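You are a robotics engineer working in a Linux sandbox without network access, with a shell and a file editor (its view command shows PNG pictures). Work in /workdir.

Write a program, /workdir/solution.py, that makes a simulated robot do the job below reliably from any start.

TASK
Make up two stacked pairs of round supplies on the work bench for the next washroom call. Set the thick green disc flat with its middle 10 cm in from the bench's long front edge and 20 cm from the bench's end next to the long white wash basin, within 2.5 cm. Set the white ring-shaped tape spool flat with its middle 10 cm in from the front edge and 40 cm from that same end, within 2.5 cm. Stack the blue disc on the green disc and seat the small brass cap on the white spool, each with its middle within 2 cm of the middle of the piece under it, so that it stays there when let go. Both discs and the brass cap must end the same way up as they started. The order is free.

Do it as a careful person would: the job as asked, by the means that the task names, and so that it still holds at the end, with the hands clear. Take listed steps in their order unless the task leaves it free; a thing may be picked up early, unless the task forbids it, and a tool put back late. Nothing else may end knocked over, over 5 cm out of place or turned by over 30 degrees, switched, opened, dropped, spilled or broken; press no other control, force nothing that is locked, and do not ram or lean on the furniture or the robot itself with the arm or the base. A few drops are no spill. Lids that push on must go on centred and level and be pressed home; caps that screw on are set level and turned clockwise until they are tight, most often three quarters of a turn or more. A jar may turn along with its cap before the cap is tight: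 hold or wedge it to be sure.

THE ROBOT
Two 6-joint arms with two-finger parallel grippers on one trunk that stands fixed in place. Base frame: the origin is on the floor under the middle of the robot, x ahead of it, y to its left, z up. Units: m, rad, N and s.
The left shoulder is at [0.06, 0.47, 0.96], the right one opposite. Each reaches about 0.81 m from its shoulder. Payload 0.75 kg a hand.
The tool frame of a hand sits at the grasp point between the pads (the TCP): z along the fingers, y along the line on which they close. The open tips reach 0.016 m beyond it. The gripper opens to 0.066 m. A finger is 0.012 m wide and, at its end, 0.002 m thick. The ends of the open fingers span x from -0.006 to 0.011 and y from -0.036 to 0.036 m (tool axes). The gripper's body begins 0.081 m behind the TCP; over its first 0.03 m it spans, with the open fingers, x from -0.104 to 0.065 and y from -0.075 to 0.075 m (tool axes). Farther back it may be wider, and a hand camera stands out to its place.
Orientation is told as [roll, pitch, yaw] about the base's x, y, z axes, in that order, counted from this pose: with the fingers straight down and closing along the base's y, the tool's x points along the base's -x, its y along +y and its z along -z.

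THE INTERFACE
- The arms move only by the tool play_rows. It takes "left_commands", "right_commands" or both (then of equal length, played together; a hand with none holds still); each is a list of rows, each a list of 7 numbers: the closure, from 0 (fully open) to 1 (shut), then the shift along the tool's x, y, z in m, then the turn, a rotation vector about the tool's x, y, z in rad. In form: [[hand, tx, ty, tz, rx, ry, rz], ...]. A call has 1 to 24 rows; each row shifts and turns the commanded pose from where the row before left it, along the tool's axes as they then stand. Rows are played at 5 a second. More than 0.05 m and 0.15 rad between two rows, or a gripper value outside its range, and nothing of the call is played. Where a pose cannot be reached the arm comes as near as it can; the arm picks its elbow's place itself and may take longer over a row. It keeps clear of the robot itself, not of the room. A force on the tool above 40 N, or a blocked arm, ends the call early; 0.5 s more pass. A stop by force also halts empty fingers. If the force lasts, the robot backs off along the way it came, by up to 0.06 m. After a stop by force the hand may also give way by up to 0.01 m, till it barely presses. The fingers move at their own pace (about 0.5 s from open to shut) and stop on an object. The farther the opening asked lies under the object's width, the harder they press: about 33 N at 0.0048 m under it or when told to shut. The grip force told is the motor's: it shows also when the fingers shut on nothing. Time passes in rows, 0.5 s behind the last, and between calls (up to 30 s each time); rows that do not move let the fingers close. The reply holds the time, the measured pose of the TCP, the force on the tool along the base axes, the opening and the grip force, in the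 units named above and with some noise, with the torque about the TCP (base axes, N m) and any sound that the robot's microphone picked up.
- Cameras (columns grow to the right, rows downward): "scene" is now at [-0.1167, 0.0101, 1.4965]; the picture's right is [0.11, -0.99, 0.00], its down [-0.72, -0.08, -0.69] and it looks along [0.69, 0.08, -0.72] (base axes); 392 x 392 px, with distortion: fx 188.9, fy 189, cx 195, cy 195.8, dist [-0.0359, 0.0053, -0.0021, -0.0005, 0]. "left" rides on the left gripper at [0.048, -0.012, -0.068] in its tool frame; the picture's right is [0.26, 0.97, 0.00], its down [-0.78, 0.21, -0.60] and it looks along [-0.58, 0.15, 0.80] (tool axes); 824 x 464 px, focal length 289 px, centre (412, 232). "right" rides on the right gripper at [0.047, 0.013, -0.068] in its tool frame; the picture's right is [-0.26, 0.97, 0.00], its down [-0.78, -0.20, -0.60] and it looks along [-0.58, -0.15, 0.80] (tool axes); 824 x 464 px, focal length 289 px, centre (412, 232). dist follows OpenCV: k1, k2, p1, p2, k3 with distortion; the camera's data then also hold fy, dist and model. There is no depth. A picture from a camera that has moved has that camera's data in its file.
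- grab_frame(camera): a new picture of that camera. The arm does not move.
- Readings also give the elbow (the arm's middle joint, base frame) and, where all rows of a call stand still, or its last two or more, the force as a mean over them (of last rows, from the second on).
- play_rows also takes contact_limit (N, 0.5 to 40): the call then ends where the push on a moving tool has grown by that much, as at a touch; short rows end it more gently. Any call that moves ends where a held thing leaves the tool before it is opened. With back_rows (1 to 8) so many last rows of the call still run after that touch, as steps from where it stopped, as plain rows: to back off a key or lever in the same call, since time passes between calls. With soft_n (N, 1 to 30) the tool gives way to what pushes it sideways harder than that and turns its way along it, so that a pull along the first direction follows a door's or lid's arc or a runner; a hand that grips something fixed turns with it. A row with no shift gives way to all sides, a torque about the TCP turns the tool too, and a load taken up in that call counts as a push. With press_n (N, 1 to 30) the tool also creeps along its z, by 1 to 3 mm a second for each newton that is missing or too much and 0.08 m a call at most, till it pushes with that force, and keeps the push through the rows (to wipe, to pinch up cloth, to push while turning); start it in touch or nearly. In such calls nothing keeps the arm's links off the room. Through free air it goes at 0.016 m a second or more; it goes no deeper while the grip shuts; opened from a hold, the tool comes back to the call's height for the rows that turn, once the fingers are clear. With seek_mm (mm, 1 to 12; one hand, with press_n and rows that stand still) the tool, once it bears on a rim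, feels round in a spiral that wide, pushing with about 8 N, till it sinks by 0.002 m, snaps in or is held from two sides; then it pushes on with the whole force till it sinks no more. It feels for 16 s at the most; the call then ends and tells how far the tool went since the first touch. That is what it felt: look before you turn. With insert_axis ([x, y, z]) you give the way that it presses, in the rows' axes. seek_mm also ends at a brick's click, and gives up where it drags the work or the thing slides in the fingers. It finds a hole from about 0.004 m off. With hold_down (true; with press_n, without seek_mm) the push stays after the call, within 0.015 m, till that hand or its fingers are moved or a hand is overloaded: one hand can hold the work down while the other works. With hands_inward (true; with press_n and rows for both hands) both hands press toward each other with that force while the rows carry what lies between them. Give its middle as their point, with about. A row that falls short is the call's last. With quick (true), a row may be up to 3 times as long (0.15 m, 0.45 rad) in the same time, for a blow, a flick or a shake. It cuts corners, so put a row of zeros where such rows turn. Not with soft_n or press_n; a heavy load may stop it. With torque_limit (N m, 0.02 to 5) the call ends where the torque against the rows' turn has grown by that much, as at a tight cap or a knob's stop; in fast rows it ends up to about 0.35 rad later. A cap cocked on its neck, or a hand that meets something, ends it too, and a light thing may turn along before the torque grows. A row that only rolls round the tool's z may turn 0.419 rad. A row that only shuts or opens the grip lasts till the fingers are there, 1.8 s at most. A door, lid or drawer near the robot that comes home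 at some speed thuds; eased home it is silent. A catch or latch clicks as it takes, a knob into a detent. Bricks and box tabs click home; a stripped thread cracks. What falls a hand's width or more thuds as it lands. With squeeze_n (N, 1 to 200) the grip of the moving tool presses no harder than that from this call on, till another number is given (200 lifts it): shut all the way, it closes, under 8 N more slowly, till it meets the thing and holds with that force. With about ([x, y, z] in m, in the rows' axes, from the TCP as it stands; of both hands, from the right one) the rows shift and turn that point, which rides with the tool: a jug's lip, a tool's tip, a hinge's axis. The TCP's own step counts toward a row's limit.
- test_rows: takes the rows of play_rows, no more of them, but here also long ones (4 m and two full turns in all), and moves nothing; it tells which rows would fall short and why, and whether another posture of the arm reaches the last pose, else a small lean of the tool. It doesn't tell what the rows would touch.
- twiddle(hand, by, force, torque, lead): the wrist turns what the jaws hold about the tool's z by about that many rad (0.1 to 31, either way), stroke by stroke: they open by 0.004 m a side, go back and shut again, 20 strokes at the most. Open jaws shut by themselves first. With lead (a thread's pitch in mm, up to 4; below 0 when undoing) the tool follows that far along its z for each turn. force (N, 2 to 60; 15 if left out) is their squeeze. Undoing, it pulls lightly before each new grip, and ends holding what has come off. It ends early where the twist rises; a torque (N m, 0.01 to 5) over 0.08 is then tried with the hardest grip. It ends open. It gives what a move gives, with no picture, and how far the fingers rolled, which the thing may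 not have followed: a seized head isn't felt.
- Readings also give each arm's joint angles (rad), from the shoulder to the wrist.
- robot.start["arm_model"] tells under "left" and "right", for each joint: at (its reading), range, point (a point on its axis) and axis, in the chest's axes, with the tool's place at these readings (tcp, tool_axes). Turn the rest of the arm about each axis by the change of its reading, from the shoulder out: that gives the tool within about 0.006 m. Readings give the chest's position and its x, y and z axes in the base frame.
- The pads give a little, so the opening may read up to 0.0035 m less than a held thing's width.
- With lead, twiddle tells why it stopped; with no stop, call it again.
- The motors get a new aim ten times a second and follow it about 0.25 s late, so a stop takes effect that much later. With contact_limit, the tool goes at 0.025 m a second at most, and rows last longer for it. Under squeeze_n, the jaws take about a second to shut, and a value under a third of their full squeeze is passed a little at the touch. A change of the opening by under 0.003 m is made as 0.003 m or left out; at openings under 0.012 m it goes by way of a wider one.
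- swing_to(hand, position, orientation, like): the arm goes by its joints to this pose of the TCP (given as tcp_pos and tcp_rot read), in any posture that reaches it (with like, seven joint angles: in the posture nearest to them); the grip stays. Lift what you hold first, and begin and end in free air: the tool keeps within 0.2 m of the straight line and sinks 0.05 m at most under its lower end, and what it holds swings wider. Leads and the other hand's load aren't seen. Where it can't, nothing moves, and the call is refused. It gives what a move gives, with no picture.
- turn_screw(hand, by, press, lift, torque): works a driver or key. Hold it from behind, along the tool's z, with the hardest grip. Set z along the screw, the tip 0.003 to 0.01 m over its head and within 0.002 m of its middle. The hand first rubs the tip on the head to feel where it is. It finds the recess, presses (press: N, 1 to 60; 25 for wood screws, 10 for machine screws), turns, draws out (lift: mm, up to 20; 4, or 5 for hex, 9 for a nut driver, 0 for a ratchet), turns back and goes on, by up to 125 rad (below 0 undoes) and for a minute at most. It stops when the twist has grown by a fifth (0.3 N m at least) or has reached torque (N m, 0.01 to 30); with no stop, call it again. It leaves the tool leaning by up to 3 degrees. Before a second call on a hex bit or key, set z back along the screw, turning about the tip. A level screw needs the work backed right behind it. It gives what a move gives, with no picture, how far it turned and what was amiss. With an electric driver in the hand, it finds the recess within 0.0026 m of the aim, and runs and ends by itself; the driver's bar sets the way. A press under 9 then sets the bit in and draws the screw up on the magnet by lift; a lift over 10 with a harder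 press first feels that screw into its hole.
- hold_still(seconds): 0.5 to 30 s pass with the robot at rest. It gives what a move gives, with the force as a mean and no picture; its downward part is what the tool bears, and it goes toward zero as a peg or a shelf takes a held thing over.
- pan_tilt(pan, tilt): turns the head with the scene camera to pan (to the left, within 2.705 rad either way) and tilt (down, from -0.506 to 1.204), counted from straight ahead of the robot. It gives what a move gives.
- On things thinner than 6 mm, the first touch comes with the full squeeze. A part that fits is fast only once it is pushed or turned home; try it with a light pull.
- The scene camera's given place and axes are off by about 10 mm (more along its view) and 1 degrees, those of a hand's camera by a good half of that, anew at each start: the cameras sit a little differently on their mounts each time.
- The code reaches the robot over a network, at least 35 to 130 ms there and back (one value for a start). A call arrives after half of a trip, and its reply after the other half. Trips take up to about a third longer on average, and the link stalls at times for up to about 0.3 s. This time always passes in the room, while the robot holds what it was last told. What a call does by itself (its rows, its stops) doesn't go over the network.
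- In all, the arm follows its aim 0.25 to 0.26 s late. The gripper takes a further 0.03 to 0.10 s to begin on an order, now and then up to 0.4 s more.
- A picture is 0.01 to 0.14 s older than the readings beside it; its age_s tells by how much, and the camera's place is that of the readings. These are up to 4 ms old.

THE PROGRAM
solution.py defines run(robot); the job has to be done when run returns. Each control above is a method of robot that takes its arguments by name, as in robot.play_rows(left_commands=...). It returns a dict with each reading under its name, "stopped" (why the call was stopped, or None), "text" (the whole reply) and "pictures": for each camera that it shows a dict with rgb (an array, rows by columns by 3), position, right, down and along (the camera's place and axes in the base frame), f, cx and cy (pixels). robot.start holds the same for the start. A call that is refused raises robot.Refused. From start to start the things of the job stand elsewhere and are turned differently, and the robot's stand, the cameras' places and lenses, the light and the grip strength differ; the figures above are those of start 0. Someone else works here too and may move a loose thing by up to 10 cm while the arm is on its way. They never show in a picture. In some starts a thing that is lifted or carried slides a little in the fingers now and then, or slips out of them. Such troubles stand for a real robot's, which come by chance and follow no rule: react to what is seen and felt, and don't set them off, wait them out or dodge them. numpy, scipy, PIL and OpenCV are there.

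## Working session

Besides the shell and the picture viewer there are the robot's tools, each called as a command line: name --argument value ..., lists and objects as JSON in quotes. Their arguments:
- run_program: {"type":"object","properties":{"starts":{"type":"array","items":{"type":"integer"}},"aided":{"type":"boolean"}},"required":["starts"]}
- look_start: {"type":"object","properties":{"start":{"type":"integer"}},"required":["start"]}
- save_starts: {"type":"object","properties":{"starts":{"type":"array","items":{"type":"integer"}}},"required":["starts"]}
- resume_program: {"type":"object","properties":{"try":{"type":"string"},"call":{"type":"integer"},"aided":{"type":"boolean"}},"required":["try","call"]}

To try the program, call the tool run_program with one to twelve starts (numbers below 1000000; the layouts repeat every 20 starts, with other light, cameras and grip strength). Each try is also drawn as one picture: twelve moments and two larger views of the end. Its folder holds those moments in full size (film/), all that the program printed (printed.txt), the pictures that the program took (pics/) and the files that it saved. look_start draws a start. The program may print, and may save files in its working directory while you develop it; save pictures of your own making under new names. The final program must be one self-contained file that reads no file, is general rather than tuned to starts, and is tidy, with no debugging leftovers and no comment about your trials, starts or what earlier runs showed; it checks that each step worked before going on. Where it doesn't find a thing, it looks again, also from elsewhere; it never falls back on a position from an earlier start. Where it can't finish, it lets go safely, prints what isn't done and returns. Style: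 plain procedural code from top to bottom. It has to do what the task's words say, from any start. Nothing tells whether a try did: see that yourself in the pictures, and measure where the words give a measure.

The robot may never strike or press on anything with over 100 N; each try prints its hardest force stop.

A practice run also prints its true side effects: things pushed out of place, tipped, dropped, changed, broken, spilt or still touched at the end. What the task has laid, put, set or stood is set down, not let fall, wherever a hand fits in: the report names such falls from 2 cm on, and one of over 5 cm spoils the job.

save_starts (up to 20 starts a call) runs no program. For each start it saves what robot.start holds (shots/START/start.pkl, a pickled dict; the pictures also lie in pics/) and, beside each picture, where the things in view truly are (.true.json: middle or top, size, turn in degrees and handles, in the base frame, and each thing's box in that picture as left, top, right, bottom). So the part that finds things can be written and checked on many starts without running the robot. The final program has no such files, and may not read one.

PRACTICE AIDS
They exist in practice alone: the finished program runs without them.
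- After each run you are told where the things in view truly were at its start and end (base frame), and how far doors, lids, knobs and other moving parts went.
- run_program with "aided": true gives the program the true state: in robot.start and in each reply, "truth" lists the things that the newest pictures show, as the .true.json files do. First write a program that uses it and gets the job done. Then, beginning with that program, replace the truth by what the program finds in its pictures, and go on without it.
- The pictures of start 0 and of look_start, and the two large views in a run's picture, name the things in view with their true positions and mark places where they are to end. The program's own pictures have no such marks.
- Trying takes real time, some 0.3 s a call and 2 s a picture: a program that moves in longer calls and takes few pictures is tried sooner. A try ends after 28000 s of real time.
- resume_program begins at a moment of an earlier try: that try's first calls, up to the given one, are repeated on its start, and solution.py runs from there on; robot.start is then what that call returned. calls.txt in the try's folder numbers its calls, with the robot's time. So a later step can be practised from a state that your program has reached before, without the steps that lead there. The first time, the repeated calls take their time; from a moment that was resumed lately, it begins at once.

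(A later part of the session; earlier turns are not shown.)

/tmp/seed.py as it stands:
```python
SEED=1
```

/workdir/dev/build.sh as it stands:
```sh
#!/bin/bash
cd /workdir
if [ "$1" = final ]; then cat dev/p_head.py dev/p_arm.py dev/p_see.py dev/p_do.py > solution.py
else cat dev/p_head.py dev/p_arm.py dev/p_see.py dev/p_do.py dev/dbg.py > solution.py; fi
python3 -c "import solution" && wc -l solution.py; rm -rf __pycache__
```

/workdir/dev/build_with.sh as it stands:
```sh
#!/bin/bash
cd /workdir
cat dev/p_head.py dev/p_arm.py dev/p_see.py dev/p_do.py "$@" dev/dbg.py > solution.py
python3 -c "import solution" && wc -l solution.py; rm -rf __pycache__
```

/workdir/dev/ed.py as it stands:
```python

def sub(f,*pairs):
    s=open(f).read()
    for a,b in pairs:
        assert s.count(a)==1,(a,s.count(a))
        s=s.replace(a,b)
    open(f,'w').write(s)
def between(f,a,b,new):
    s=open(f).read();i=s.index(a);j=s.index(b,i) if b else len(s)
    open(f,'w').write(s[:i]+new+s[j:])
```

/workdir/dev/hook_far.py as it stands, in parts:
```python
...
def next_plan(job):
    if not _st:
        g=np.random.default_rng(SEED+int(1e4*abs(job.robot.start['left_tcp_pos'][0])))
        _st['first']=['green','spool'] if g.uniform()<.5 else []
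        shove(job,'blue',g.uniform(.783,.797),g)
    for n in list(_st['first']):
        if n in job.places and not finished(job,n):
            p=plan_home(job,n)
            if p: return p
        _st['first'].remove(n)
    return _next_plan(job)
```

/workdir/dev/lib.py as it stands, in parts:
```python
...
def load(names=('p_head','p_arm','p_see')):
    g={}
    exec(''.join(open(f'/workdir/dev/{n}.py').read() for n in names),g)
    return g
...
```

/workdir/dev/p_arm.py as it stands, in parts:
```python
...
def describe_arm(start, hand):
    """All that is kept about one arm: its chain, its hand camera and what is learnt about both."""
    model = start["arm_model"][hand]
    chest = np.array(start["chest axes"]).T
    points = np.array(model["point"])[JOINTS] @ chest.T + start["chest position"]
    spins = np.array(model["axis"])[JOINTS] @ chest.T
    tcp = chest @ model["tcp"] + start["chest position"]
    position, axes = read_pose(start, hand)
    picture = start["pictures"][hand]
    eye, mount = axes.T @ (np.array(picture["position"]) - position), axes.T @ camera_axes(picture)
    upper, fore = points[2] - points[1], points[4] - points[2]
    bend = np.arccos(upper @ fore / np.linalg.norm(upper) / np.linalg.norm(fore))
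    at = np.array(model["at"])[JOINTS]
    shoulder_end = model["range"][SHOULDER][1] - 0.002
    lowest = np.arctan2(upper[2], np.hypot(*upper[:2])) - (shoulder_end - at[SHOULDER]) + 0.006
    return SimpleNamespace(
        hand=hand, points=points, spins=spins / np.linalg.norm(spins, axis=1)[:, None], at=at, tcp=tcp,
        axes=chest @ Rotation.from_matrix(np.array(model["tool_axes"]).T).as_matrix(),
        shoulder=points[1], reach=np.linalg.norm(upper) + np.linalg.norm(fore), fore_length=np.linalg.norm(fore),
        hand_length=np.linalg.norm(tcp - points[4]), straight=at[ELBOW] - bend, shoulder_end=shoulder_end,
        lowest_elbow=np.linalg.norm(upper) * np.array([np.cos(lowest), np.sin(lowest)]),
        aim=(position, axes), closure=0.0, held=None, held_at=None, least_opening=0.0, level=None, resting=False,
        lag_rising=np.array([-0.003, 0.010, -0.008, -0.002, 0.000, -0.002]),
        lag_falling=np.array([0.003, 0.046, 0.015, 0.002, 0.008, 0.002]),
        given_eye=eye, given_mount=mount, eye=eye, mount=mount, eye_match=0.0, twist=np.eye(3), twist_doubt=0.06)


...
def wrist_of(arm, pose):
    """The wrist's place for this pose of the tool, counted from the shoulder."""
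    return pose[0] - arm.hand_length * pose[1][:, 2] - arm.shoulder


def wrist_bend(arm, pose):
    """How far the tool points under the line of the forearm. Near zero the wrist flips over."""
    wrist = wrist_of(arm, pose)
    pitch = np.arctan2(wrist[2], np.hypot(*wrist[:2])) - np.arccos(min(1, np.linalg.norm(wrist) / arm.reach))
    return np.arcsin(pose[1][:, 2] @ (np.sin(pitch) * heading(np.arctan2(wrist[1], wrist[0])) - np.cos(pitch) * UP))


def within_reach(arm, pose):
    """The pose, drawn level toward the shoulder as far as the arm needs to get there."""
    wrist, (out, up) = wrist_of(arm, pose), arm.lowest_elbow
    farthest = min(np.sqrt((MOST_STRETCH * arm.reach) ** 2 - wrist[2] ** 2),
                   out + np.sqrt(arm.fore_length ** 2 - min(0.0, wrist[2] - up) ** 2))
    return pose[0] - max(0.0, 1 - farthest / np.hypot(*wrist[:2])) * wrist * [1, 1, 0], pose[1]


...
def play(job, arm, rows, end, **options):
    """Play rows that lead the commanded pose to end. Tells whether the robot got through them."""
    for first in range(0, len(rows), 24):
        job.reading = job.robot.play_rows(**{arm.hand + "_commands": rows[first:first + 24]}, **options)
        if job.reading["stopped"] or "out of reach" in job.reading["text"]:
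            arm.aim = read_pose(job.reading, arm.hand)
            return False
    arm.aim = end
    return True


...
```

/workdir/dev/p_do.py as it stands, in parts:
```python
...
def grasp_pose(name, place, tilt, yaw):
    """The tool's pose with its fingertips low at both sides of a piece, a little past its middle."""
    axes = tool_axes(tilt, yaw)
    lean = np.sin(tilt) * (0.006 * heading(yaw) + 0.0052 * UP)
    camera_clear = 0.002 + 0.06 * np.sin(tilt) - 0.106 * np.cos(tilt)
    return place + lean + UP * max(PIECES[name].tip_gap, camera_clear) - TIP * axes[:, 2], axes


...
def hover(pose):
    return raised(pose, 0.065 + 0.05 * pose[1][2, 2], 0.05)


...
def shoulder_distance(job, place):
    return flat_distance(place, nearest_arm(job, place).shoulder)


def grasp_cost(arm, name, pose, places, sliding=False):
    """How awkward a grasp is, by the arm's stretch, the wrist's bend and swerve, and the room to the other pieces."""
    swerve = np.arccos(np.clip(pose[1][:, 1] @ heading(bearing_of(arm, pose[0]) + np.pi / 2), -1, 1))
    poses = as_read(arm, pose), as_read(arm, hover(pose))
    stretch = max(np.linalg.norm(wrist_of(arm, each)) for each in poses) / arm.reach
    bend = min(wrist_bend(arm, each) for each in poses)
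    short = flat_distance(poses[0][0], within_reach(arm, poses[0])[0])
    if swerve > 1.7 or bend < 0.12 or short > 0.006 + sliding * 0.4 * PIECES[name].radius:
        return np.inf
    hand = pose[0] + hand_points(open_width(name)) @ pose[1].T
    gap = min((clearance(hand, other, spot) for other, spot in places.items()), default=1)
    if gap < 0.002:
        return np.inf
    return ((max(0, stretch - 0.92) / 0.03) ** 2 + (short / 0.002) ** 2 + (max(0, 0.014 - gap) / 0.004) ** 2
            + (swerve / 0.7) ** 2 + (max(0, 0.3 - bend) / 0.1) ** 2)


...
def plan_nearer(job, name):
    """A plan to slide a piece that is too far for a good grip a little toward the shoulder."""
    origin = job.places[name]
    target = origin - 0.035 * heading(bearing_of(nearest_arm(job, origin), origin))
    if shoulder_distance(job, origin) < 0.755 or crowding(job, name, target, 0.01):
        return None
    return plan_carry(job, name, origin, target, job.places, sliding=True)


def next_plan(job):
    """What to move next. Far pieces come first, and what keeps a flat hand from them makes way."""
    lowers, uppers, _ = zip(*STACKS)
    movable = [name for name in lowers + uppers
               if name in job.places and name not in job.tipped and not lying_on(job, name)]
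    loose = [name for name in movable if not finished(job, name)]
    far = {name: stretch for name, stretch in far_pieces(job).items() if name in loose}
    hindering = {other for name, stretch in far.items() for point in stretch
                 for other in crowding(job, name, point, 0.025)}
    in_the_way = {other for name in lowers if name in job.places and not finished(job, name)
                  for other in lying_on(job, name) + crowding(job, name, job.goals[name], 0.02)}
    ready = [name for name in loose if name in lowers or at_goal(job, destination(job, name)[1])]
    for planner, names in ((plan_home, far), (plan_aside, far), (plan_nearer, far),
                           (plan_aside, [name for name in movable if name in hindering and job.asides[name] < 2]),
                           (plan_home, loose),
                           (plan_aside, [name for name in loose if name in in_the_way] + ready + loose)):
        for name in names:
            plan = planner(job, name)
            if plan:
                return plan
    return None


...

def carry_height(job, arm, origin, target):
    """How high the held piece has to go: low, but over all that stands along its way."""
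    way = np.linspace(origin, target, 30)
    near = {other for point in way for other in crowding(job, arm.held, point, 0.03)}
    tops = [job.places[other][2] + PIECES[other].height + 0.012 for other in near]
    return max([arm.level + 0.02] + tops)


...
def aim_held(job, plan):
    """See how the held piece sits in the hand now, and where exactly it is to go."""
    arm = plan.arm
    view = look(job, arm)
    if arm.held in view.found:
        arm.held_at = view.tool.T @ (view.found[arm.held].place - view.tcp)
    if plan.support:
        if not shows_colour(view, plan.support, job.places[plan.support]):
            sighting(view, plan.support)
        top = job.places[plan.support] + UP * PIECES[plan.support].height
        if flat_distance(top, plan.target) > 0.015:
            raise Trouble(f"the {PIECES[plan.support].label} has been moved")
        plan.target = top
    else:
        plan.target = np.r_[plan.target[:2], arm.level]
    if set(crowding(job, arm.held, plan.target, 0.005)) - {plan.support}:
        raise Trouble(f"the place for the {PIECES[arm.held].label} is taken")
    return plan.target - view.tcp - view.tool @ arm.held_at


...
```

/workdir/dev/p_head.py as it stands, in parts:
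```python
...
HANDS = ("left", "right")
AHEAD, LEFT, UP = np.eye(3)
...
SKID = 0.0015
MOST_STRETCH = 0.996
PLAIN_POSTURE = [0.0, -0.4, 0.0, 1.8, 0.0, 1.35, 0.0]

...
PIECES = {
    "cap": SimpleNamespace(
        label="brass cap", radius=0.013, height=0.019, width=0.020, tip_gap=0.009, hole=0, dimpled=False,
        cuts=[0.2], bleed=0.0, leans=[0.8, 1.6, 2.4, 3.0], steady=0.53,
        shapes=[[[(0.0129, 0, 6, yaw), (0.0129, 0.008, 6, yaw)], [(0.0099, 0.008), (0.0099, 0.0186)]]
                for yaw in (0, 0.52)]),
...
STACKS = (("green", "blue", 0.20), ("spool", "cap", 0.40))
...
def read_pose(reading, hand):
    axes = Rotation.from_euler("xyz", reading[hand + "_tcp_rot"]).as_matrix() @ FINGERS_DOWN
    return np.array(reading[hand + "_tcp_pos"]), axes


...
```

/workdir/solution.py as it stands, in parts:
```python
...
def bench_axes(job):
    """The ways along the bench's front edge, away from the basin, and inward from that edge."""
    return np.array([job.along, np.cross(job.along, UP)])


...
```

```bash
cd /workdir; python3 - <<'E'
import sys;sys.path.insert(0,'dev')
from ed import *
sub('dev/p_head.py',("MOST_STRETCH = 0.996\n","EASY_STRETCH, MOST_STRETCH = 0.96, 0.996\n"))
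sub('dev/p_arm.py',
("least_opening=0.0, level=None, resting=False,\n        lag_rising=np.array([-0.003, 0.010, -0.008, -0.002, 0.000, -0.002]),",
 "least_opening=0.0, level=None, resting=False,\n        stops=0, lag_rising=np.array([-0.003, 0.010, -0.008, -0.002, 0.000, -0.002]),"),
("""            arm.aim = read_pose(job.reading, arm.hand)
            return False
""","""            arm.aim, arm.stops = read_pose(job.reading, arm.hand), arm.stops + 1
            return False
"""))
sub('dev/p_do.py',
('''    """How awkward a grasp is, by the arm's stretch, the wrist's bend and swerve, and the room to the other pieces."""
''','''    """How awkward a grasp is, by the arm's stretch, the wrist's bend and swerve, and the room to the other pieces.

    In a nearly straight arm the joints' friction reads as a large force, so an arm that has been stopped is spared.
    """
'''),
("""    return ((max(0, stretch - 0.92) / 0.03) ** 2 + (short / 0.002) ** 2 + (max(0, 0.014 - gap) / 0.004) ** 2
            + (swerve / 0.7) ** 2 + (max(0, 0.3 - bend) / 0.1) ** 2)
""","""    return ((max(0, stretch - 0.92) / 0.03) ** 2 + (1 + arm.stops) * (max(0, stretch - EASY_STRETCH) / 0.006) ** 2
            + (short / 0.002) ** 2 + (max(0, 0.014 - gap) / 0.004) ** 2 + (swerve / 0.7) ** 2
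            + (max(0, 0.3 - bend) / 0.1) ** 2)
"""),
("shoulder_distance(job, origin) < 0.755 or","shoulder_distance(job, origin) < 0.748 or"),
("((plan_home, far), (plan_aside, far), (plan_nearer, far),","((plan_nearer, far), (plan_home, far), (plan_aside, far),"),
)
E
dev/build.sh; cat > dev/an42.py <<'E'
import sys,pickle,numpy as np
sys.path.insert(0,'/workdir');sys.dont_write_bytecode=True
from solution import *
import solution as S
st=pickle.load(open('/workdir/shots/204/start.pkl','rb'))
job=SimpleNamespace(reading=st,arms={h:describe_arm(st,h) for h in HANDS},places={},doubts={},last_seen={},corner=np.array([.5,-.26,.86]),along=LEFT,measured=True,asides=dict.fromkeys(PIECES,0),set_down=set(),tipped=set())
job.goals={l:job.corner+[e,.1]@bench_axes(job) for l,_,e in STACKS}
def elb(p):
    o=[]
    for pl,y in((p.origin,p.yaw_up),(p.target,p.yaw_down)):
        g=grasp_pose(p.name,pl,p.tilt,y)
        o+=['%.2f/%.2f wb %.2f'%(*[.196+2*np.arccos(np.linalg.norm(wrist_of(p.arm,within_reach(p.arm,e)))/p.arm.reach) for e in(g,hover(g))],min(wrist_bend(p.arm,e) for e in(g,hover(g))))]
    return o
for d in np.arange(.72,.805,.005):
    job.places=dict(green=np.array([.53,-.173,.86]),spool=np.array([.563,.418,.86]),cap=np.array([.583,.311,.86]),blue=np.array([.06+np.sqrt(d*d-.46**2),.01,.86]))
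    p=S.next_plan(job)
    print('%.3f'%d,p and (p.name,p.arm.hand,'slide' if p.sliding else 'carry','tilt %.0f cost %.1f'%(np.degrees(p.tilt),p.cost),elb(p)))
E
python3 dev/an42.py
```

```text
1446 solution.py
0.720 ('blue', 'left', 'carry', 'tilt 45 cost 5.1', ['0.84/1.06 wb 0.57', '1.29/1.43 wb 0.35'])
0.725 ('blue', 'left', 'carry', 'tilt 45 cost 5.7', ['0.79/1.02 wb 0.60', '1.29/1.43 wb 0.35'])
0.730 ('blue', 'left', 'carry', 'tilt 50 cost 7.1', ['0.88/1.12 wb 0.44', '1.34/1.48 wb 0.24'])
0.735 ('blue', 'left', 'carry', 'tilt 50 cost 7.6', ['0.83/1.08 wb 0.46', '1.34/1.48 wb 0.24'])
0.740 ('blue', 'left', 'carry', 'tilt 50 cost 8.2', ['0.77/1.04 wb 0.48', '1.34/1.48 wb 0.24'])
0.745 ('blue', 'left', 'carry', 'tilt 55 cost 10.2', ['0.85/1.13 wb 0.33', '1.27/1.40 wb 0.22'])
0.750 ('blue', 'left', 'slide', 'tilt 55 cost 10.0', ['0.79/1.09 wb 0.34', '1.05/1.26 wb 0.26'])
0.755 ('blue', 'left', 'slide', 'tilt 55 cost 11.0', ['0.74/1.05 wb 0.36', '1.01/1.23 wb 0.28'])
0.760 ('blue', 'left', 'slide', 'tilt 60 cost 14.5', ['0.80/1.13 wb 0.21', '0.84/1.08 wb 0.29'])
0.765 ('blue', 'left', 'slide', 'tilt 60 cost 15.5', ['0.74/1.09 wb 0.23', '1.01/1.26 wb 0.17'])
0.770 ('blue', 'left', 'slide', 'tilt 60 cost 19.1', ['0.68/1.05 wb 0.24', '0.96/1.23 wb 0.19'])
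0.775 ('blue', 'left', 'slide', 'tilt 63 cost 24.5', ['0.68/1.07 wb 0.17', '0.71/1.01 wb 0.26'])
0.780 ('blue', 'left', 'slide', 'tilt 63 cost 30.8', ['0.61/1.03 wb 0.19', '0.92/1.21 wb 0.13'])
0.785 ('blue', 'left', 'slide', 'tilt 63 cost 41.9', ['0.52/0.99 wb 0.21', '0.87/1.17 wb 0.14'])
0.790 ('blue', 'left', 'slide', 'tilt 63 cost 60.6', ['0.49/0.95 wb 0.23', '0.82/1.14 wb 0.16'])
0.795 ('blue', 'left', 'slide', 'tilt 63 cost 95.6', ['0.49/0.90 wb 0.25', '0.77/1.10 wb 0.18'])
0.800 ('blue', 'left', 'slide', 'tilt 63 cost 147.4', ['0.49/0.85 wb 0.27', '0.80/1.15 wb 0.14'])
0.805 ('green', 'right', 'carry', 'tilt 35 cost 1.7', ['1.69/1.74 wb 0.41', '0.94/1.06 wb 0.74'])
```

```bash
cd /workdir; sed 's/g.uniform(.783,.797)/g.uniform(.762,.795)/' dev/hook_far.py > /tmp/hook_far2.py; echo "SEED=5" > /tmp/seed.py; dev/build_with.sh /tmp/seed.py /tmp/hook_far2.py
```

```text
1475 solution.py
```

run_program --starts '[204,208,148,168,151,149]' --aided true

```text
start 204: the program ran to its end; ended at 313 s after 192 calls; force stops 0; side effects: none; picture: runs/048_start204/film.png
truly, at the start (base frame, m): rim block middle [0.53, -0.173, 0.871], turned -141.0 degrees; thread tape spool middle [0.563, 0.418, 0.867], turned 44.0 degrees; cistern tablet middle [0.617, 0.024, 0.869], turned -22.0 degrees; brass stop end middle [0.583, 0.311, 0.869], turned 19.0 degrees; strength tester pen middle [0.782, 0.222, 0.869], turned -90.0 degrees
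truly, at the end (base frame, m): rim block middle [0.6, -0.06, 0.871], turned -135.0 degrees; thread tape spool middle [0.602, 0.146, 0.867], turned 21.0 degrees; cistern tablet middle [0.6, -0.06, 0.891], turned -48.0 degrees; brass stop end middle [0.602, 0.145, 0.884], turned 4.0 degrees
truly, parts that move: kitchen scale tare button slides from 0 (shut) to 2 (open) mm: -0 at the start, -0 to -0 on the way, -0 at the end; floor cleaner trigger turns from 0 (shut) to 20 (open) degrees: -0 at the start, -0 to -0 on the way, -0 at the end; glass cleaner trigger turns from 0 (shut) to 20 (open) degrees: -0 at the start, -0 to -0 on the way, -0 at the end; scrubber brush turns from 0 (shut) to 360 (open) degrees: 0 at the start, 0 to 0 on the way, 0 at the end; scrubber on-off key slides from 0 (shut) to 4 (open) mm: -0 at the start, -0 to -0 on the way, -0 at the end
SHOVED to [671.5 -25.4 859.1] 0.787
Both stacks are in place.

start 208: the program ran to its end; ended at 295 s after 187 calls; force stops 0; side effects: none; picture: runs/048_start208/film.png
truly, at the start (base frame, m): rim block middle [0.646, -0.194, 0.871], turned 2.0 degrees; thread tape spool middle [0.583, 0.262, 0.867], turned 116.0 degrees; cistern tablet middle [0.66, -0.005, 0.869], turned 18.0 degrees; brass stop end middle [0.568, 0.144, 0.869], turned 99.0 degrees
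truly, at the end (base frame, m): rim block middle [0.599, -0.11, 0.871], turned 16.0 degrees; thread tape spool middle [0.602, 0.093, 0.867], turned 102.0 degrees; cistern tablet middle [0.601, -0.109, 0.891], turned -15.0 degrees; brass stop end middle [0.601, 0.095, 0.884], turned 115.0 degrees
truly, parts that move: floor cleaner trigger turns from 0 (shut) to 20 (open) degrees: -0 at the start, -0 to -0 on the way, -0 at the end; kitchen scale tare button slides from 0 (shut) to 2 (open) mm: -0 at the start, -0 to -0 on the way, -0 at the end; glass cleaner trigger turns from 0 (shut) to 20 (open) degrees: -0 at the start, -0 to -0 on the way, -0 at the end; sprayer relief button slides from 0 (shut) to 4 (open) mm: -0 at the start, -0 to -0 on the way, -0 at the end
SHOVED to [667.3  -2.7 864.1] 0.766
Both stacks are in place.

start 148: the program ran to its end; ended at 295 s after 187 calls; force stops 0; side effects: none; picture: runs/048_start148/film.png
truly, at the start (base frame, m): rim block middle [0.646, -0.194, 0.871], turned 2.0 degrees; work bench top [0.877, 0.5, 0.86], turned -90.0 degrees; thread tape spool middle [0.583, 0.262, 0.867], turned 116.0 degrees; cistern tablet middle [0.66, -0.005, 0.869], turned 18.0 degrees; brass stop end middle [0.568, 0.144, 0.869], turned 99.0 degrees
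truly, at the end (base frame, m): rim block middle [0.601, -0.109, 0.871], turned 10.0 degrees; thread tape spool middle [0.599, 0.093, 0.867], turned 101.0 degrees; cistern tablet middle [0.603, -0.109, 0.891], turned -23.0 degrees; brass stop end middle [0.599, 0.093, 0.884], turned 98.0 degrees
truly, parts that move: floor cleaner trigger turns from 0 (shut) to 20 (open) degrees: -0 at the start, -0 to -0 on the way, -0 at the end; kitchen scale tare button slides from 0 (shut) to 2 (open) mm: -0 at the start, -0 to -0 on the way, -0 at the end; glass cleaner trigger turns from 0 (shut) to 20 (open) degrees: -0 at the start, -0 to -0 on the way, -0 at the end; scrubber on-off key slides from 0 (shut) to 4 (open) mm: -0 at the start, -0 to -0 on the way, -0 at the end
SHOVED to [676.   -1.1 861.2] 0.774
Note: the blue disc slipped out of the right hand.
Both stacks are in place.

start 168: the program ran to its end; ended at 302 s after 192 calls; force stops 0; side effects: none; picture: runs/048_start168/film.png
truly, at the start (base frame, m): rim block middle [0.646, -0.194, 0.871], turned 2.0 degrees; thread tape spool middle [0.583, 0.262, 0.867], turned 116.0 degrees; cistern tablet middle [0.66, -0.005, 0.869], turned 18.0 degrees; brass stop end middle [0.568, 0.144, 0.869], turned 99.0 degrees
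truly, at the end (base frame, m): rim block middle [0.599, -0.11, 0.871], turned 11.0 degrees; thread tape spool middle [0.603, 0.093, 0.867], turned 101.0 degrees; cistern tablet middle [0.598, -0.11, 0.891], turned 20.0 degrees; brass stop end middle [0.603, 0.092, 0.884], turned 115.0 degrees
truly, parts that move: floor cleaner trigger turns from 0 (shut) to 20 (open) degrees: -0 at the start, -0 to -0 on the way, -0 at the end; kitchen scale tare button slides from 0 (shut) to 2 (open) mm: -0 at the start, -0 to -0 on the way, -0 at the end; glass cleaner trigger turns from 0 (shut) to 20 (open) degrees: -0 at the start, -0 to -0 on the way, -0 at the end
SHOVED to [678.6   6.4 864.8] 0.781
Both stacks are in place.

start 151: the program ran to its end; ended at 476 s after 311 calls; force stops 0; side effects: none; picture: runs/048_start151/film.png
truly, at the start (base frame, m): rim block middle [0.536, -0.174, 0.871], turned 99.0 degrees; thread tape spool middle [0.577, 0.373, 0.867], turned -62.0 degrees; cistern tablet middle [0.678, 0.056, 0.869], turned -30.0 degrees; brass stop end middle [0.57, 0.28, 0.869], turned -168.0 degrees; strength tester pen middle [0.782, 0.222, 0.869], turned -90.0 degrees
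truly, at the end (base frame, m): rim block middle [0.604, -0.068, 0.871], turned 102.0 degrees; thread tape spool middle [0.605, 0.145, 0.867], turned -82.0 degrees; cistern tablet middle [0.605, -0.07, 0.891], turned 9.0 degrees; brass stop end middle [0.604, 0.144, 0.884], turned -176.0 degrees
truly, parts that move: kitchen scale tare button slides from 0 (shut) to 2 (open) mm: -0 at the start, -0 to -0 on the way, -0 at the end; floor cleaner trigger turns from 0 (shut) to 20 (open) degrees: -0 at the start, -0 to -0 on the way, -0 at the end; glass cleaner trigger turns from 0 (shut) to 20 (open) degrees: -0 at the start, -0 to -0 on the way, -0 at the end; scrubber on-off key slides from 0 (shut) to 4 (open) mm: -0 at the start, -0 to -0 on the way, -0 at the end
SHOVED to [702.8  33.9 869.4] 0.777
Note: the green disc slipped out of the right hand.
Note: the blue disc does not come down on its place.
Note: the blue disc slipped out of the right hand.
Both stacks are in place.

start 149: the program ran to its end; ended at 288 s after 187 calls; force stops 0; side effects: none; picture: runs/048_start149/film.png
truly, at the start (base frame, m): rim block middle [0.602, -0.168, 0.871], turned 151.0 degrees; thread tape spool middle [0.562, 0.294, 0.867], turned 74.0 degrees; cistern tablet middle [0.664, 0.03, 0.869], turned 116.0 degrees; brass stop end middle [0.56, 0.229, 0.869], turned -50.0 degrees
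truly, at the end (base frame, m): rim block middle [0.6, -0.061, 0.871], turned 162.0 degrees; thread tape spool middle [0.603, 0.142, 0.867], turned 79.0 degrees; cistern tablet middle [0.6, -0.061, 0.891], turned 116.0 degrees; brass stop end middle [0.603, 0.143, 0.884], turned -57.0 degrees
truly, parts that move: kitchen scale tare button slides from 0 (shut) to 2 (open) mm: -0 at the start, -0 to -0 on the way, -0 at the end; floor cleaner trigger turns from 0 (shut) to 20 (open) degrees: -0 at the start, -0 to -0 on the way, -0 at the end; glass cleaner trigger turns from 0 (shut) to 20 (open) degrees: -0 at the start, -0 to -0 on the way, -0 at the end
SHOVED to [680.2  17.5 868.3] 0.768
Both stacks are in place.
```

```bash
cd /workdir; grep -n "PLAN\|PRINT" runs/048_start151/trace.txt | cut -c1-200; n=$(grep -n "does not come down" runs/048_start151/trace.txt | head -1 | cut -d: -f1); sed -n $((n-42)),$((n+14))p runs/048_start151/trace.txt | cut -c1-250
```

```text
30:PRINT SHOVED to [702.8  33.9 869.4] 0.777
31:PLAN ('green', 'right', array([ 539.2, -174. ,  863.3]), array([601.8, -57.8, 863.8]), None, 'tilt 35 yaw 32 37 cost 2.0')
44:PRINT Note: the green disc slipped out of the right hand.
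63:PLAN ('green', 'right', array([ 533.9, -167.7,  862.3]), array([601.8, -57.8, 863.8]), None, 'tilt 35 yaw 33 37 cost 1.9')
85:PLAN ('spool', 'left', array([577.6, 368.6, 864.6]), array([603.1, 142.2, 863.8]), None, 'tilt 25 yaw -11 -31 cost 0.2')
111:PLAN ('blue', 'left', array([703.1,  34.6, 867.1]), array([674.2,  54.2, 867.1]), None, 'tilt 63 yaw -19 -4 cost 37.3')
149:PLAN ('blue', 'left', array([666.4,  53.6, 867.5]), array([602.9, -59.3, 883.1]), 'green', 'tilt 55 yaw -19 -44 cost 16.5')
183:PRINT Note: the blue disc does not come down on its place.
213:PLAN ('blue', 'right', array([548.9,  21.8, 867.1]), array([604.2, -73.3, 888.8]), 'green', 'tilt 40 yaw 45 36 cost 2.9')
219:PLAN ('blue', 'right', array([546. ,  35.7, 860.5]), array([600. , -58. , 883.5]), 'green', 'tilt 40 yaw 46 37 cost 3.3')
232:PRINT Note: the blue disc slipped out of the right hand.
249:PLAN ('cap', 'left', array([572.1, 277. , 864.9]), array([605.4, 153.1, 880.4]), 'spool', 'tilt 25 yaw -21 -30 cost 0.2')
276:PLAN ('blue', 'left', array([580.8, -27.6, 867.3]), array([547.3,  22.6, 863.8]), None, 'tilt 45 yaw -44 -43 cost 4.9')
301:PLAN ('green', 'right', array([603.7, -72.6, 868.2]), array([601.8, -57.8, 863.8]), None, 'tilt 35 yaw 36 37 cost 1.8')
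307:PLAN ('blue', 'right', array([548.7,  35.3, 860. ]), array([603.6, -59.9, 882.9]), 'green', 'tilt 40 yaw 46 37 cost 3.6')
329:PLAN None
347:PRINT Both stacks are in place.
  193.9 move l [661.   55.2 884.7] TOUCH [ -3.3   1.9 -11.3] err [ 0.1 -0.   2.3] elb 0.77 j4 -1.1 j5 0.64 F [22.8, -21.9, -8.2] op 0.0402  
  195.2 move l [661.1  55.2 882. ] TOUCH [ 0.1 -0.3 -0.1] err [ 0.1 -0.3  4.9] elb 0.78 j4 -1.2 j5 0.64 F [-5.8, 5.3, 5.5] op 0.0402  
        relax [ 0.3 -0.4 -0.4] [11.3, -10.7, -1.1] 
        opening 0.065 0.0652 0.1 [-0.9 -0.6 -1.4] 
  199.1 move l [651.7  54.6 909.6]  err [-1.1 -1.5  0.3] elb 0.85 j4 -1.2 j5 0.64 F [16.7, -15.2, -8.7] op 0.0652  
  200.9 move l [616.   57.5 950.1]  err [-0.6  0.8  2.7] elb 1.06 j4 -1.2 j5 0.67 F [19.6, -17.6, -5.6] op 0.0652  
        opening 0.066 0.0652 0.1 [-0.2  0.   0.3] 
        LOOK 32 l tw [-0.4  0.7  1.5] eye 1.00  |blue [666  54 868][-7 -5  8] 0.87 d3
PLAN ('blue', 'left', array([666.4,  53.6, 867.5]), array([602.9, -59.3, 883.1]), 'green', 'tilt 55 yaw -19 -44 cost 16.5')
  204.4 move l [620.1  70.  951. ]  err [-0.5  1.4 -0.5] elb 1.13 j4 -0.7 j5 0.45 F [15.5, -15.2, -4.6] op 0.0652  
        opening 0.065 0.0652 0.1 [0.  0.  0.4] 
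        LOOK 33 l tw [-0.1  1.1  1.8] eye 1.00  |blue [670  55 869][-3 -4  9] 0.98 d3
  208.5 move l [647.9  62.6 909.8]  err [-1.6  1.1  2.5] elb 1.00 j4 -0.7 j5 0.41 F [-17.1, 13.0, 4.2] op 0.0652  
  209.4 move l [647.9  62.6 909.8] trim err [0.2 1.3 1.7] elb 0.98 j4 -0.7 j5 0.42 F [-18.0, 15.6, 2.5] op 0.0652  
        LOOK 34 l tw [-0.1  1.1  1.6] eye 1.00  |blue [671  54 868][-2 -5  8] 0.98 d2
  211.4 move l [663.1  56.5 886.4]  err [ 0.3 -1.  -1.1] elb 0.85 j4 -0.6 j5 0.43 F [-20.1, 16.7, 3.4] op 0.0652  
        LOOK 35 l tw [-0.1  0.8  1.6] eye 1.00  |blue [673  53 867][ 0 -6  7] 0.90 d2
        opening 0 0.0412 19.4 [0.9 0.8 0.2] 
  215.3 move l [657.9  58.6 911.2]  err [ 0.8 -0.8 -4.3] elb 0.88 j4 -0.6 j5 0.46 F [21.7, -18.6, -7.5] op 0.0412  
      dq [  86.5 -201.    26.8] lag [27.1 -5.4  4.6] rise [ 28.7 -12.2   1.7] fall [76.8 -6.3  5.5]
  218.1 move l [596.5 -53.1 913.3]  err [-1.2  0.1  1. ] elb 0.68 j4 0.1 j5 0.48 F [-23.6, 22.2, -0.4] op 0.0412  
        LOOK 36 l tw [0.2 1.7 1.1] eye 1.00  |blue [601 -59 896][-1 -5  9] 0.84 d1 held_at [10.3  0.4 17.3]
      dq [  2.8  29.7 -64.9] lag [ 29.9 -21.3   8.3] rise [ 28.7 -17.7   2.3] fall [76.8 -8.1  7.2]
  219.3 move l [596.6 -53.9 907.5] trim err [ 0.5 -0.8  1.6] elb 0.70 j4 0.0 j5 0.42 F [11.4, -9.7, 7.2] op 0.0412  
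        LOOK 37 l tw [0.3 1.7 1.1] eye 1.00  |blue [604 -61 891][ 0 -6  9] 0.80 d1 held_at [10.8  0.3 17.1]
  221.1 move l [594.9 -52.3 897.2] TOUCH [-1.8  1.2  0.2] err [ 0.4 -1.2 12.1] elb 0.76 j4 0.0 j5 0.37 F [23.1, -22.4, -0.4] op 0.0412  
        relax [0.  0.1 0.1] [10.2, -9.6, -3.8] 
      dq [ 24.9 -62.3  61.8] lag [ 27.7 -10.6   4.3] rise [ 28.1 -18.2   3.5] fall [76.6 -9.6  7.6]
  223.2 move l [597.1 -54.1 907.7] trim err [-1.  -1.3  1.6] elb 0.69 j4 0.0 j5 0.43 F [-24.0, 21.6, 1.5] op 0.0412  
      dq [ -0.8   6.2 -10.5] lag [ 26.9 -17.6   3. ] rise [ 27.4 -17.8   2.6] fall [76.3 -9.4  4.8]
  224.2 move l [597.1 -54.1 907.7] trim err [ 0.2 -0.4  1.1] elb 0.70 j4 0.0 j5 0.43 F [-8.6, 7.9, 3.3] op 0.0412  
        LOOK 38 l tw [0.3 1.7 1. ] eye 1.00  |blue [603 -60 891][-1 -5  9] 0.80 d1 held_at [10.9  0.2 16.7]
      dq [-12.4  32.8 -36.2] lag [ 57.6 -32.6  12.6] rise [ 27.4 -17.8   2.6] fall [76.3 -9.4  4.8]
  225.9 move l [595.6 -52.3 896.9] TOUCH [-0.2  0.7  0.2] err [ 1.5 -1.5 12.1] elb 0.73 j4 0.0 j5 0.39 F [20.4, -21.9, 1.9] op 0.0412  
        relax [0.  0.3 0. ] [-2.1, 2.3, -3.2] 
      dq [  7.8 -29.7  44.7] lag [17.7  2.4  2.1] rise [ 21.6 -15.4   2.3] fall [74.4 -2.3  4.7]
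  227.7 move l [597.3 -54.3 907.6] trim err [-0.5  1.3  1.8] elb 0.70 j4 0.0 j5 0.43 F [-21.3, 21.7, 1.4] op 0.0412  
      dq [  3.    9.3 -34.3] lag [ 20.7 -22.8   5.8] rise [ 21.  -19.9   2.5] fall [74.2 -3.8  5.4]
  228.7 move l [597.3 -54.3 907.6] trim err [ 1.  -0.2  1. ] elb 0.72 j4 0.0 j5 0.40 F [7.3, -6.2, 8.7] op 0.0412  
        LOOK 39 l tw [0.2 1.7 1. ] eye 1.00  |blue [605 -61 891][ 0 -6  9] 0.82 d1 held_at [10.6  0.3 17.3]
  230.4 move l [594.9 -51.9 896.9] TOUCH [-1.3  1.5  0.5] err [ 2.1 -1.1 12.2] elb 0.76 j4 -0.0 j5 0.36 F [24.8, -22.0, 0.5] op 0.0412  
        relax [-0.8  0.6  0.5] [-11.6, 12.0, -4.2] 
PRINT Note: the blue disc does not come down on its place.
      dq [ -2.3 -28.5  45.9] lag [56.  -9.7  6.7] rise [ 21. -21.   5.] fall [74.2 -7.4  7. ]
  232.2 move l [595.5 -51.7 913.1] trim err [ 0.3 -0.7  3.7] elb 0.73 j4 0.0 j5 0.42 F [-10.8, 10.9, -5.3] op 0.0412  
  235.6 move l [538.8  21.9 913.4]  err [-0.4 -1.6 -3.8] elb 1.07 j4 -1.1 j5 0.90 F [-7.8, 12.8, 2.4] op 0.0412  
        LOOK 40 l tw [-0.3  0.1  2. ] eye 1.00  |blue [548  21 891][-1 -5  6] 0.85 d1 |spool [600 138 866][-5 -7  6] 0.99 d6 |green [601 -73 867][-3 -5  7] 0.85 d4 held_at [10.7  1.1 18.2]
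  237.3 move l [538.1  21.1 892.3]  err [ 0.8 -1.4 -0.2] elb 1.06 j4 -1.1 j5 0.88 F [-11.4, 14.3, 3.6] op 0.0412  
        LOOK 41 l tw [-0.3  0.2  2.5] eye 1.00  |blue [549  21 874][ 0 -5  6] 0.88 d1 |spool [597 136 866][-8 -9  6] 0.76 d7 |green [604 -74 866][ 0 -6  6] 0.96 d4 held_at [10.3  0.5 17.8]
  239.2 move l [536.2  21.5 881.3] TOUCH [-1.9  2.5 -8.9] err [0.8 0.7 1.9] elb 1.09 j4 -1.1 j5 0.87 F [5.1, -8.6, 6.1] op 0.0412  
  240.5 move l [537.   22.2 878.2] TOUCH [ 0.6 -0.9  0. ] err [ 0.6 -0.9  5. ] elb 1.10 j4 -1.2 j5 0.86 F [-0.3, -1.0, 7.2] op 0.0412  
        relax [ 0.3 -0.1 -0.1] [8.3, -14.1, 1.9] 
        opening 0.065 0.0652 0.1 [ 0.  -0.1  0.3] 
  245.4 move l [529.5  20.8 908.8]  err [ 0.4  1.4 -0.8] elb 1.13 j4 -1.1 j5 0.88 F [14.8, -18.8, -6.9] op 0.0652  
  247.2 move l [495.7  19.6 948.4]  err [0.7 1.5 1.8] elb 1.20 j4 -1.1 j5 0.95 F [13.2, -17.9, -4.6] op 0.0652  
        opening 0.066 0.0652 0.1 [-0.3  0.1  0.2] 
        LOOK 42 l tw [-0.1 -0.2  1.9] eye 1.00  |cap [570 279 865][ 0 -1  5] 0.93 d9 |blue [544  22 868][-4 -5  8] 0.95 d3 |spool [600 138 868][-5 -7  8] 1.00 d7 |green [599 -71 868][-5 -3  8] 0.98 d5
```

```bash
cd /workdir; python3 - <<'E'
import sys;sys.path.insert(0,'dev')
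from ed import *
sub('dev/p_do.py',
('''def carry_height(job, arm, origin, target):
''','''def top_of(job, arm, name):
    """The middle of a piece's top. The hands tell heights differently, so the higher reckoning is taken."""
    place = job.places[name]
    return np.r_[place[:2], max(place[2], arm.level) + PIECES[name].height]


def carry_height(job, arm, origin, target):
'''),
("""    tops = [job.places[other][2] + PIECES[other].height + 0.012 for other in near]
    return max([arm.level + 0.02] + tops)
""","""    return max([arm.level + 0.02] + [top_of(job, arm, other)[2] + 0.012 for other in near])
"""),
("        top = job.places[plan.support] + UP * PIECES[plan.support].height\n","        top = top_of(job, arm, plan.support)\n"),
)
E
dev/build.sh; cat > dev/an43.py <<'E'
import re,glob,sys,numpy as np
# how far did touch-downs travel, and how many pushes
for f in sorted(glob.glob('/workdir/runs/%s*/trace.txt'%sys.argv[1])):
    o=[];cur=[];nm=''
    for l in open(f):
        m=re.match(r"PLAN \('(\w+)', '(\w)",l)
        if m: nm=m[1][0]+m[2]
        m=re.search(r'TOUCH \[(.*?)\]',l)
        if m: cur.append(float(m[1].split()[2]))
        elif 'relax' in l and cur: o.append('%s %s'%(nm,np.round(cur).astype(int)));cur=[]
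        elif 'opening' in l: cur=[]
    print(f.split('/')[-2],*o)
E
python3 dev/an43.py 037; python3 dev/an43.py 048
```

```text
1451 solution.py
037_start152 sl [-5] cl [-9  0] br [-4] gr [-6] br [-4]
037_start153 gr [-6  0] br [-8] cl [-7] sl [-4] cl [-7]
037_start154 gr [-7] sl [-5] br [-8] cl [-8]
037_start155 gr [-6] sl [-7] br [-9] cl [-9  0]
037_start156 gr [-6  0] sl [-7  0] br [-6] gr [-7] br [-5] cl [-6]
037_start157 br [-7] gr [-6  0] sl [-3] br [-6] cl [-7]
037_start158 gr [-6] sl [-4] cl [-5] bl [-5] br [-6]
037_start159 gr [-3] sl [-8] br [-5] cl [-6]
037_start165 gr [-6] sl [-7] br [-7] cl [-6]
037_start168 br [-8] gr [-6] sl [-6] br [-7] cl [-7  0]
037_start171 bl [-8] gr [-7  0] sl [-6] br [-5] cl [-7]
037_start182 gr [-4] sl [-4] br [-5] cl [-7]
048_start148 br [-3] gr [-4] sl [-5  0] br [-7] cl [-6]
048_start149 bl [-9  0] bl [-6] gr [-5] sl [-4] br [-7] cl [-8  0]
048_start151 gr [-6] sl [-6] bl [-11   0] bl [0] bl [0] bl [0] bl [-9  0] cl [-7] bl [-6  0] br [-7]
048_start168 bl [-1] bl [-5] gr [-7] sl [-4] br [-8] cl [-6]
048_start204 br [-9 -2] br [-6  0] gr [-5] sl [-9  0] br [-6] cl [-7]
048_start208 br [-8] br [-6] gr [-7] sl [-6] br [-9  0] cl [-7]
```

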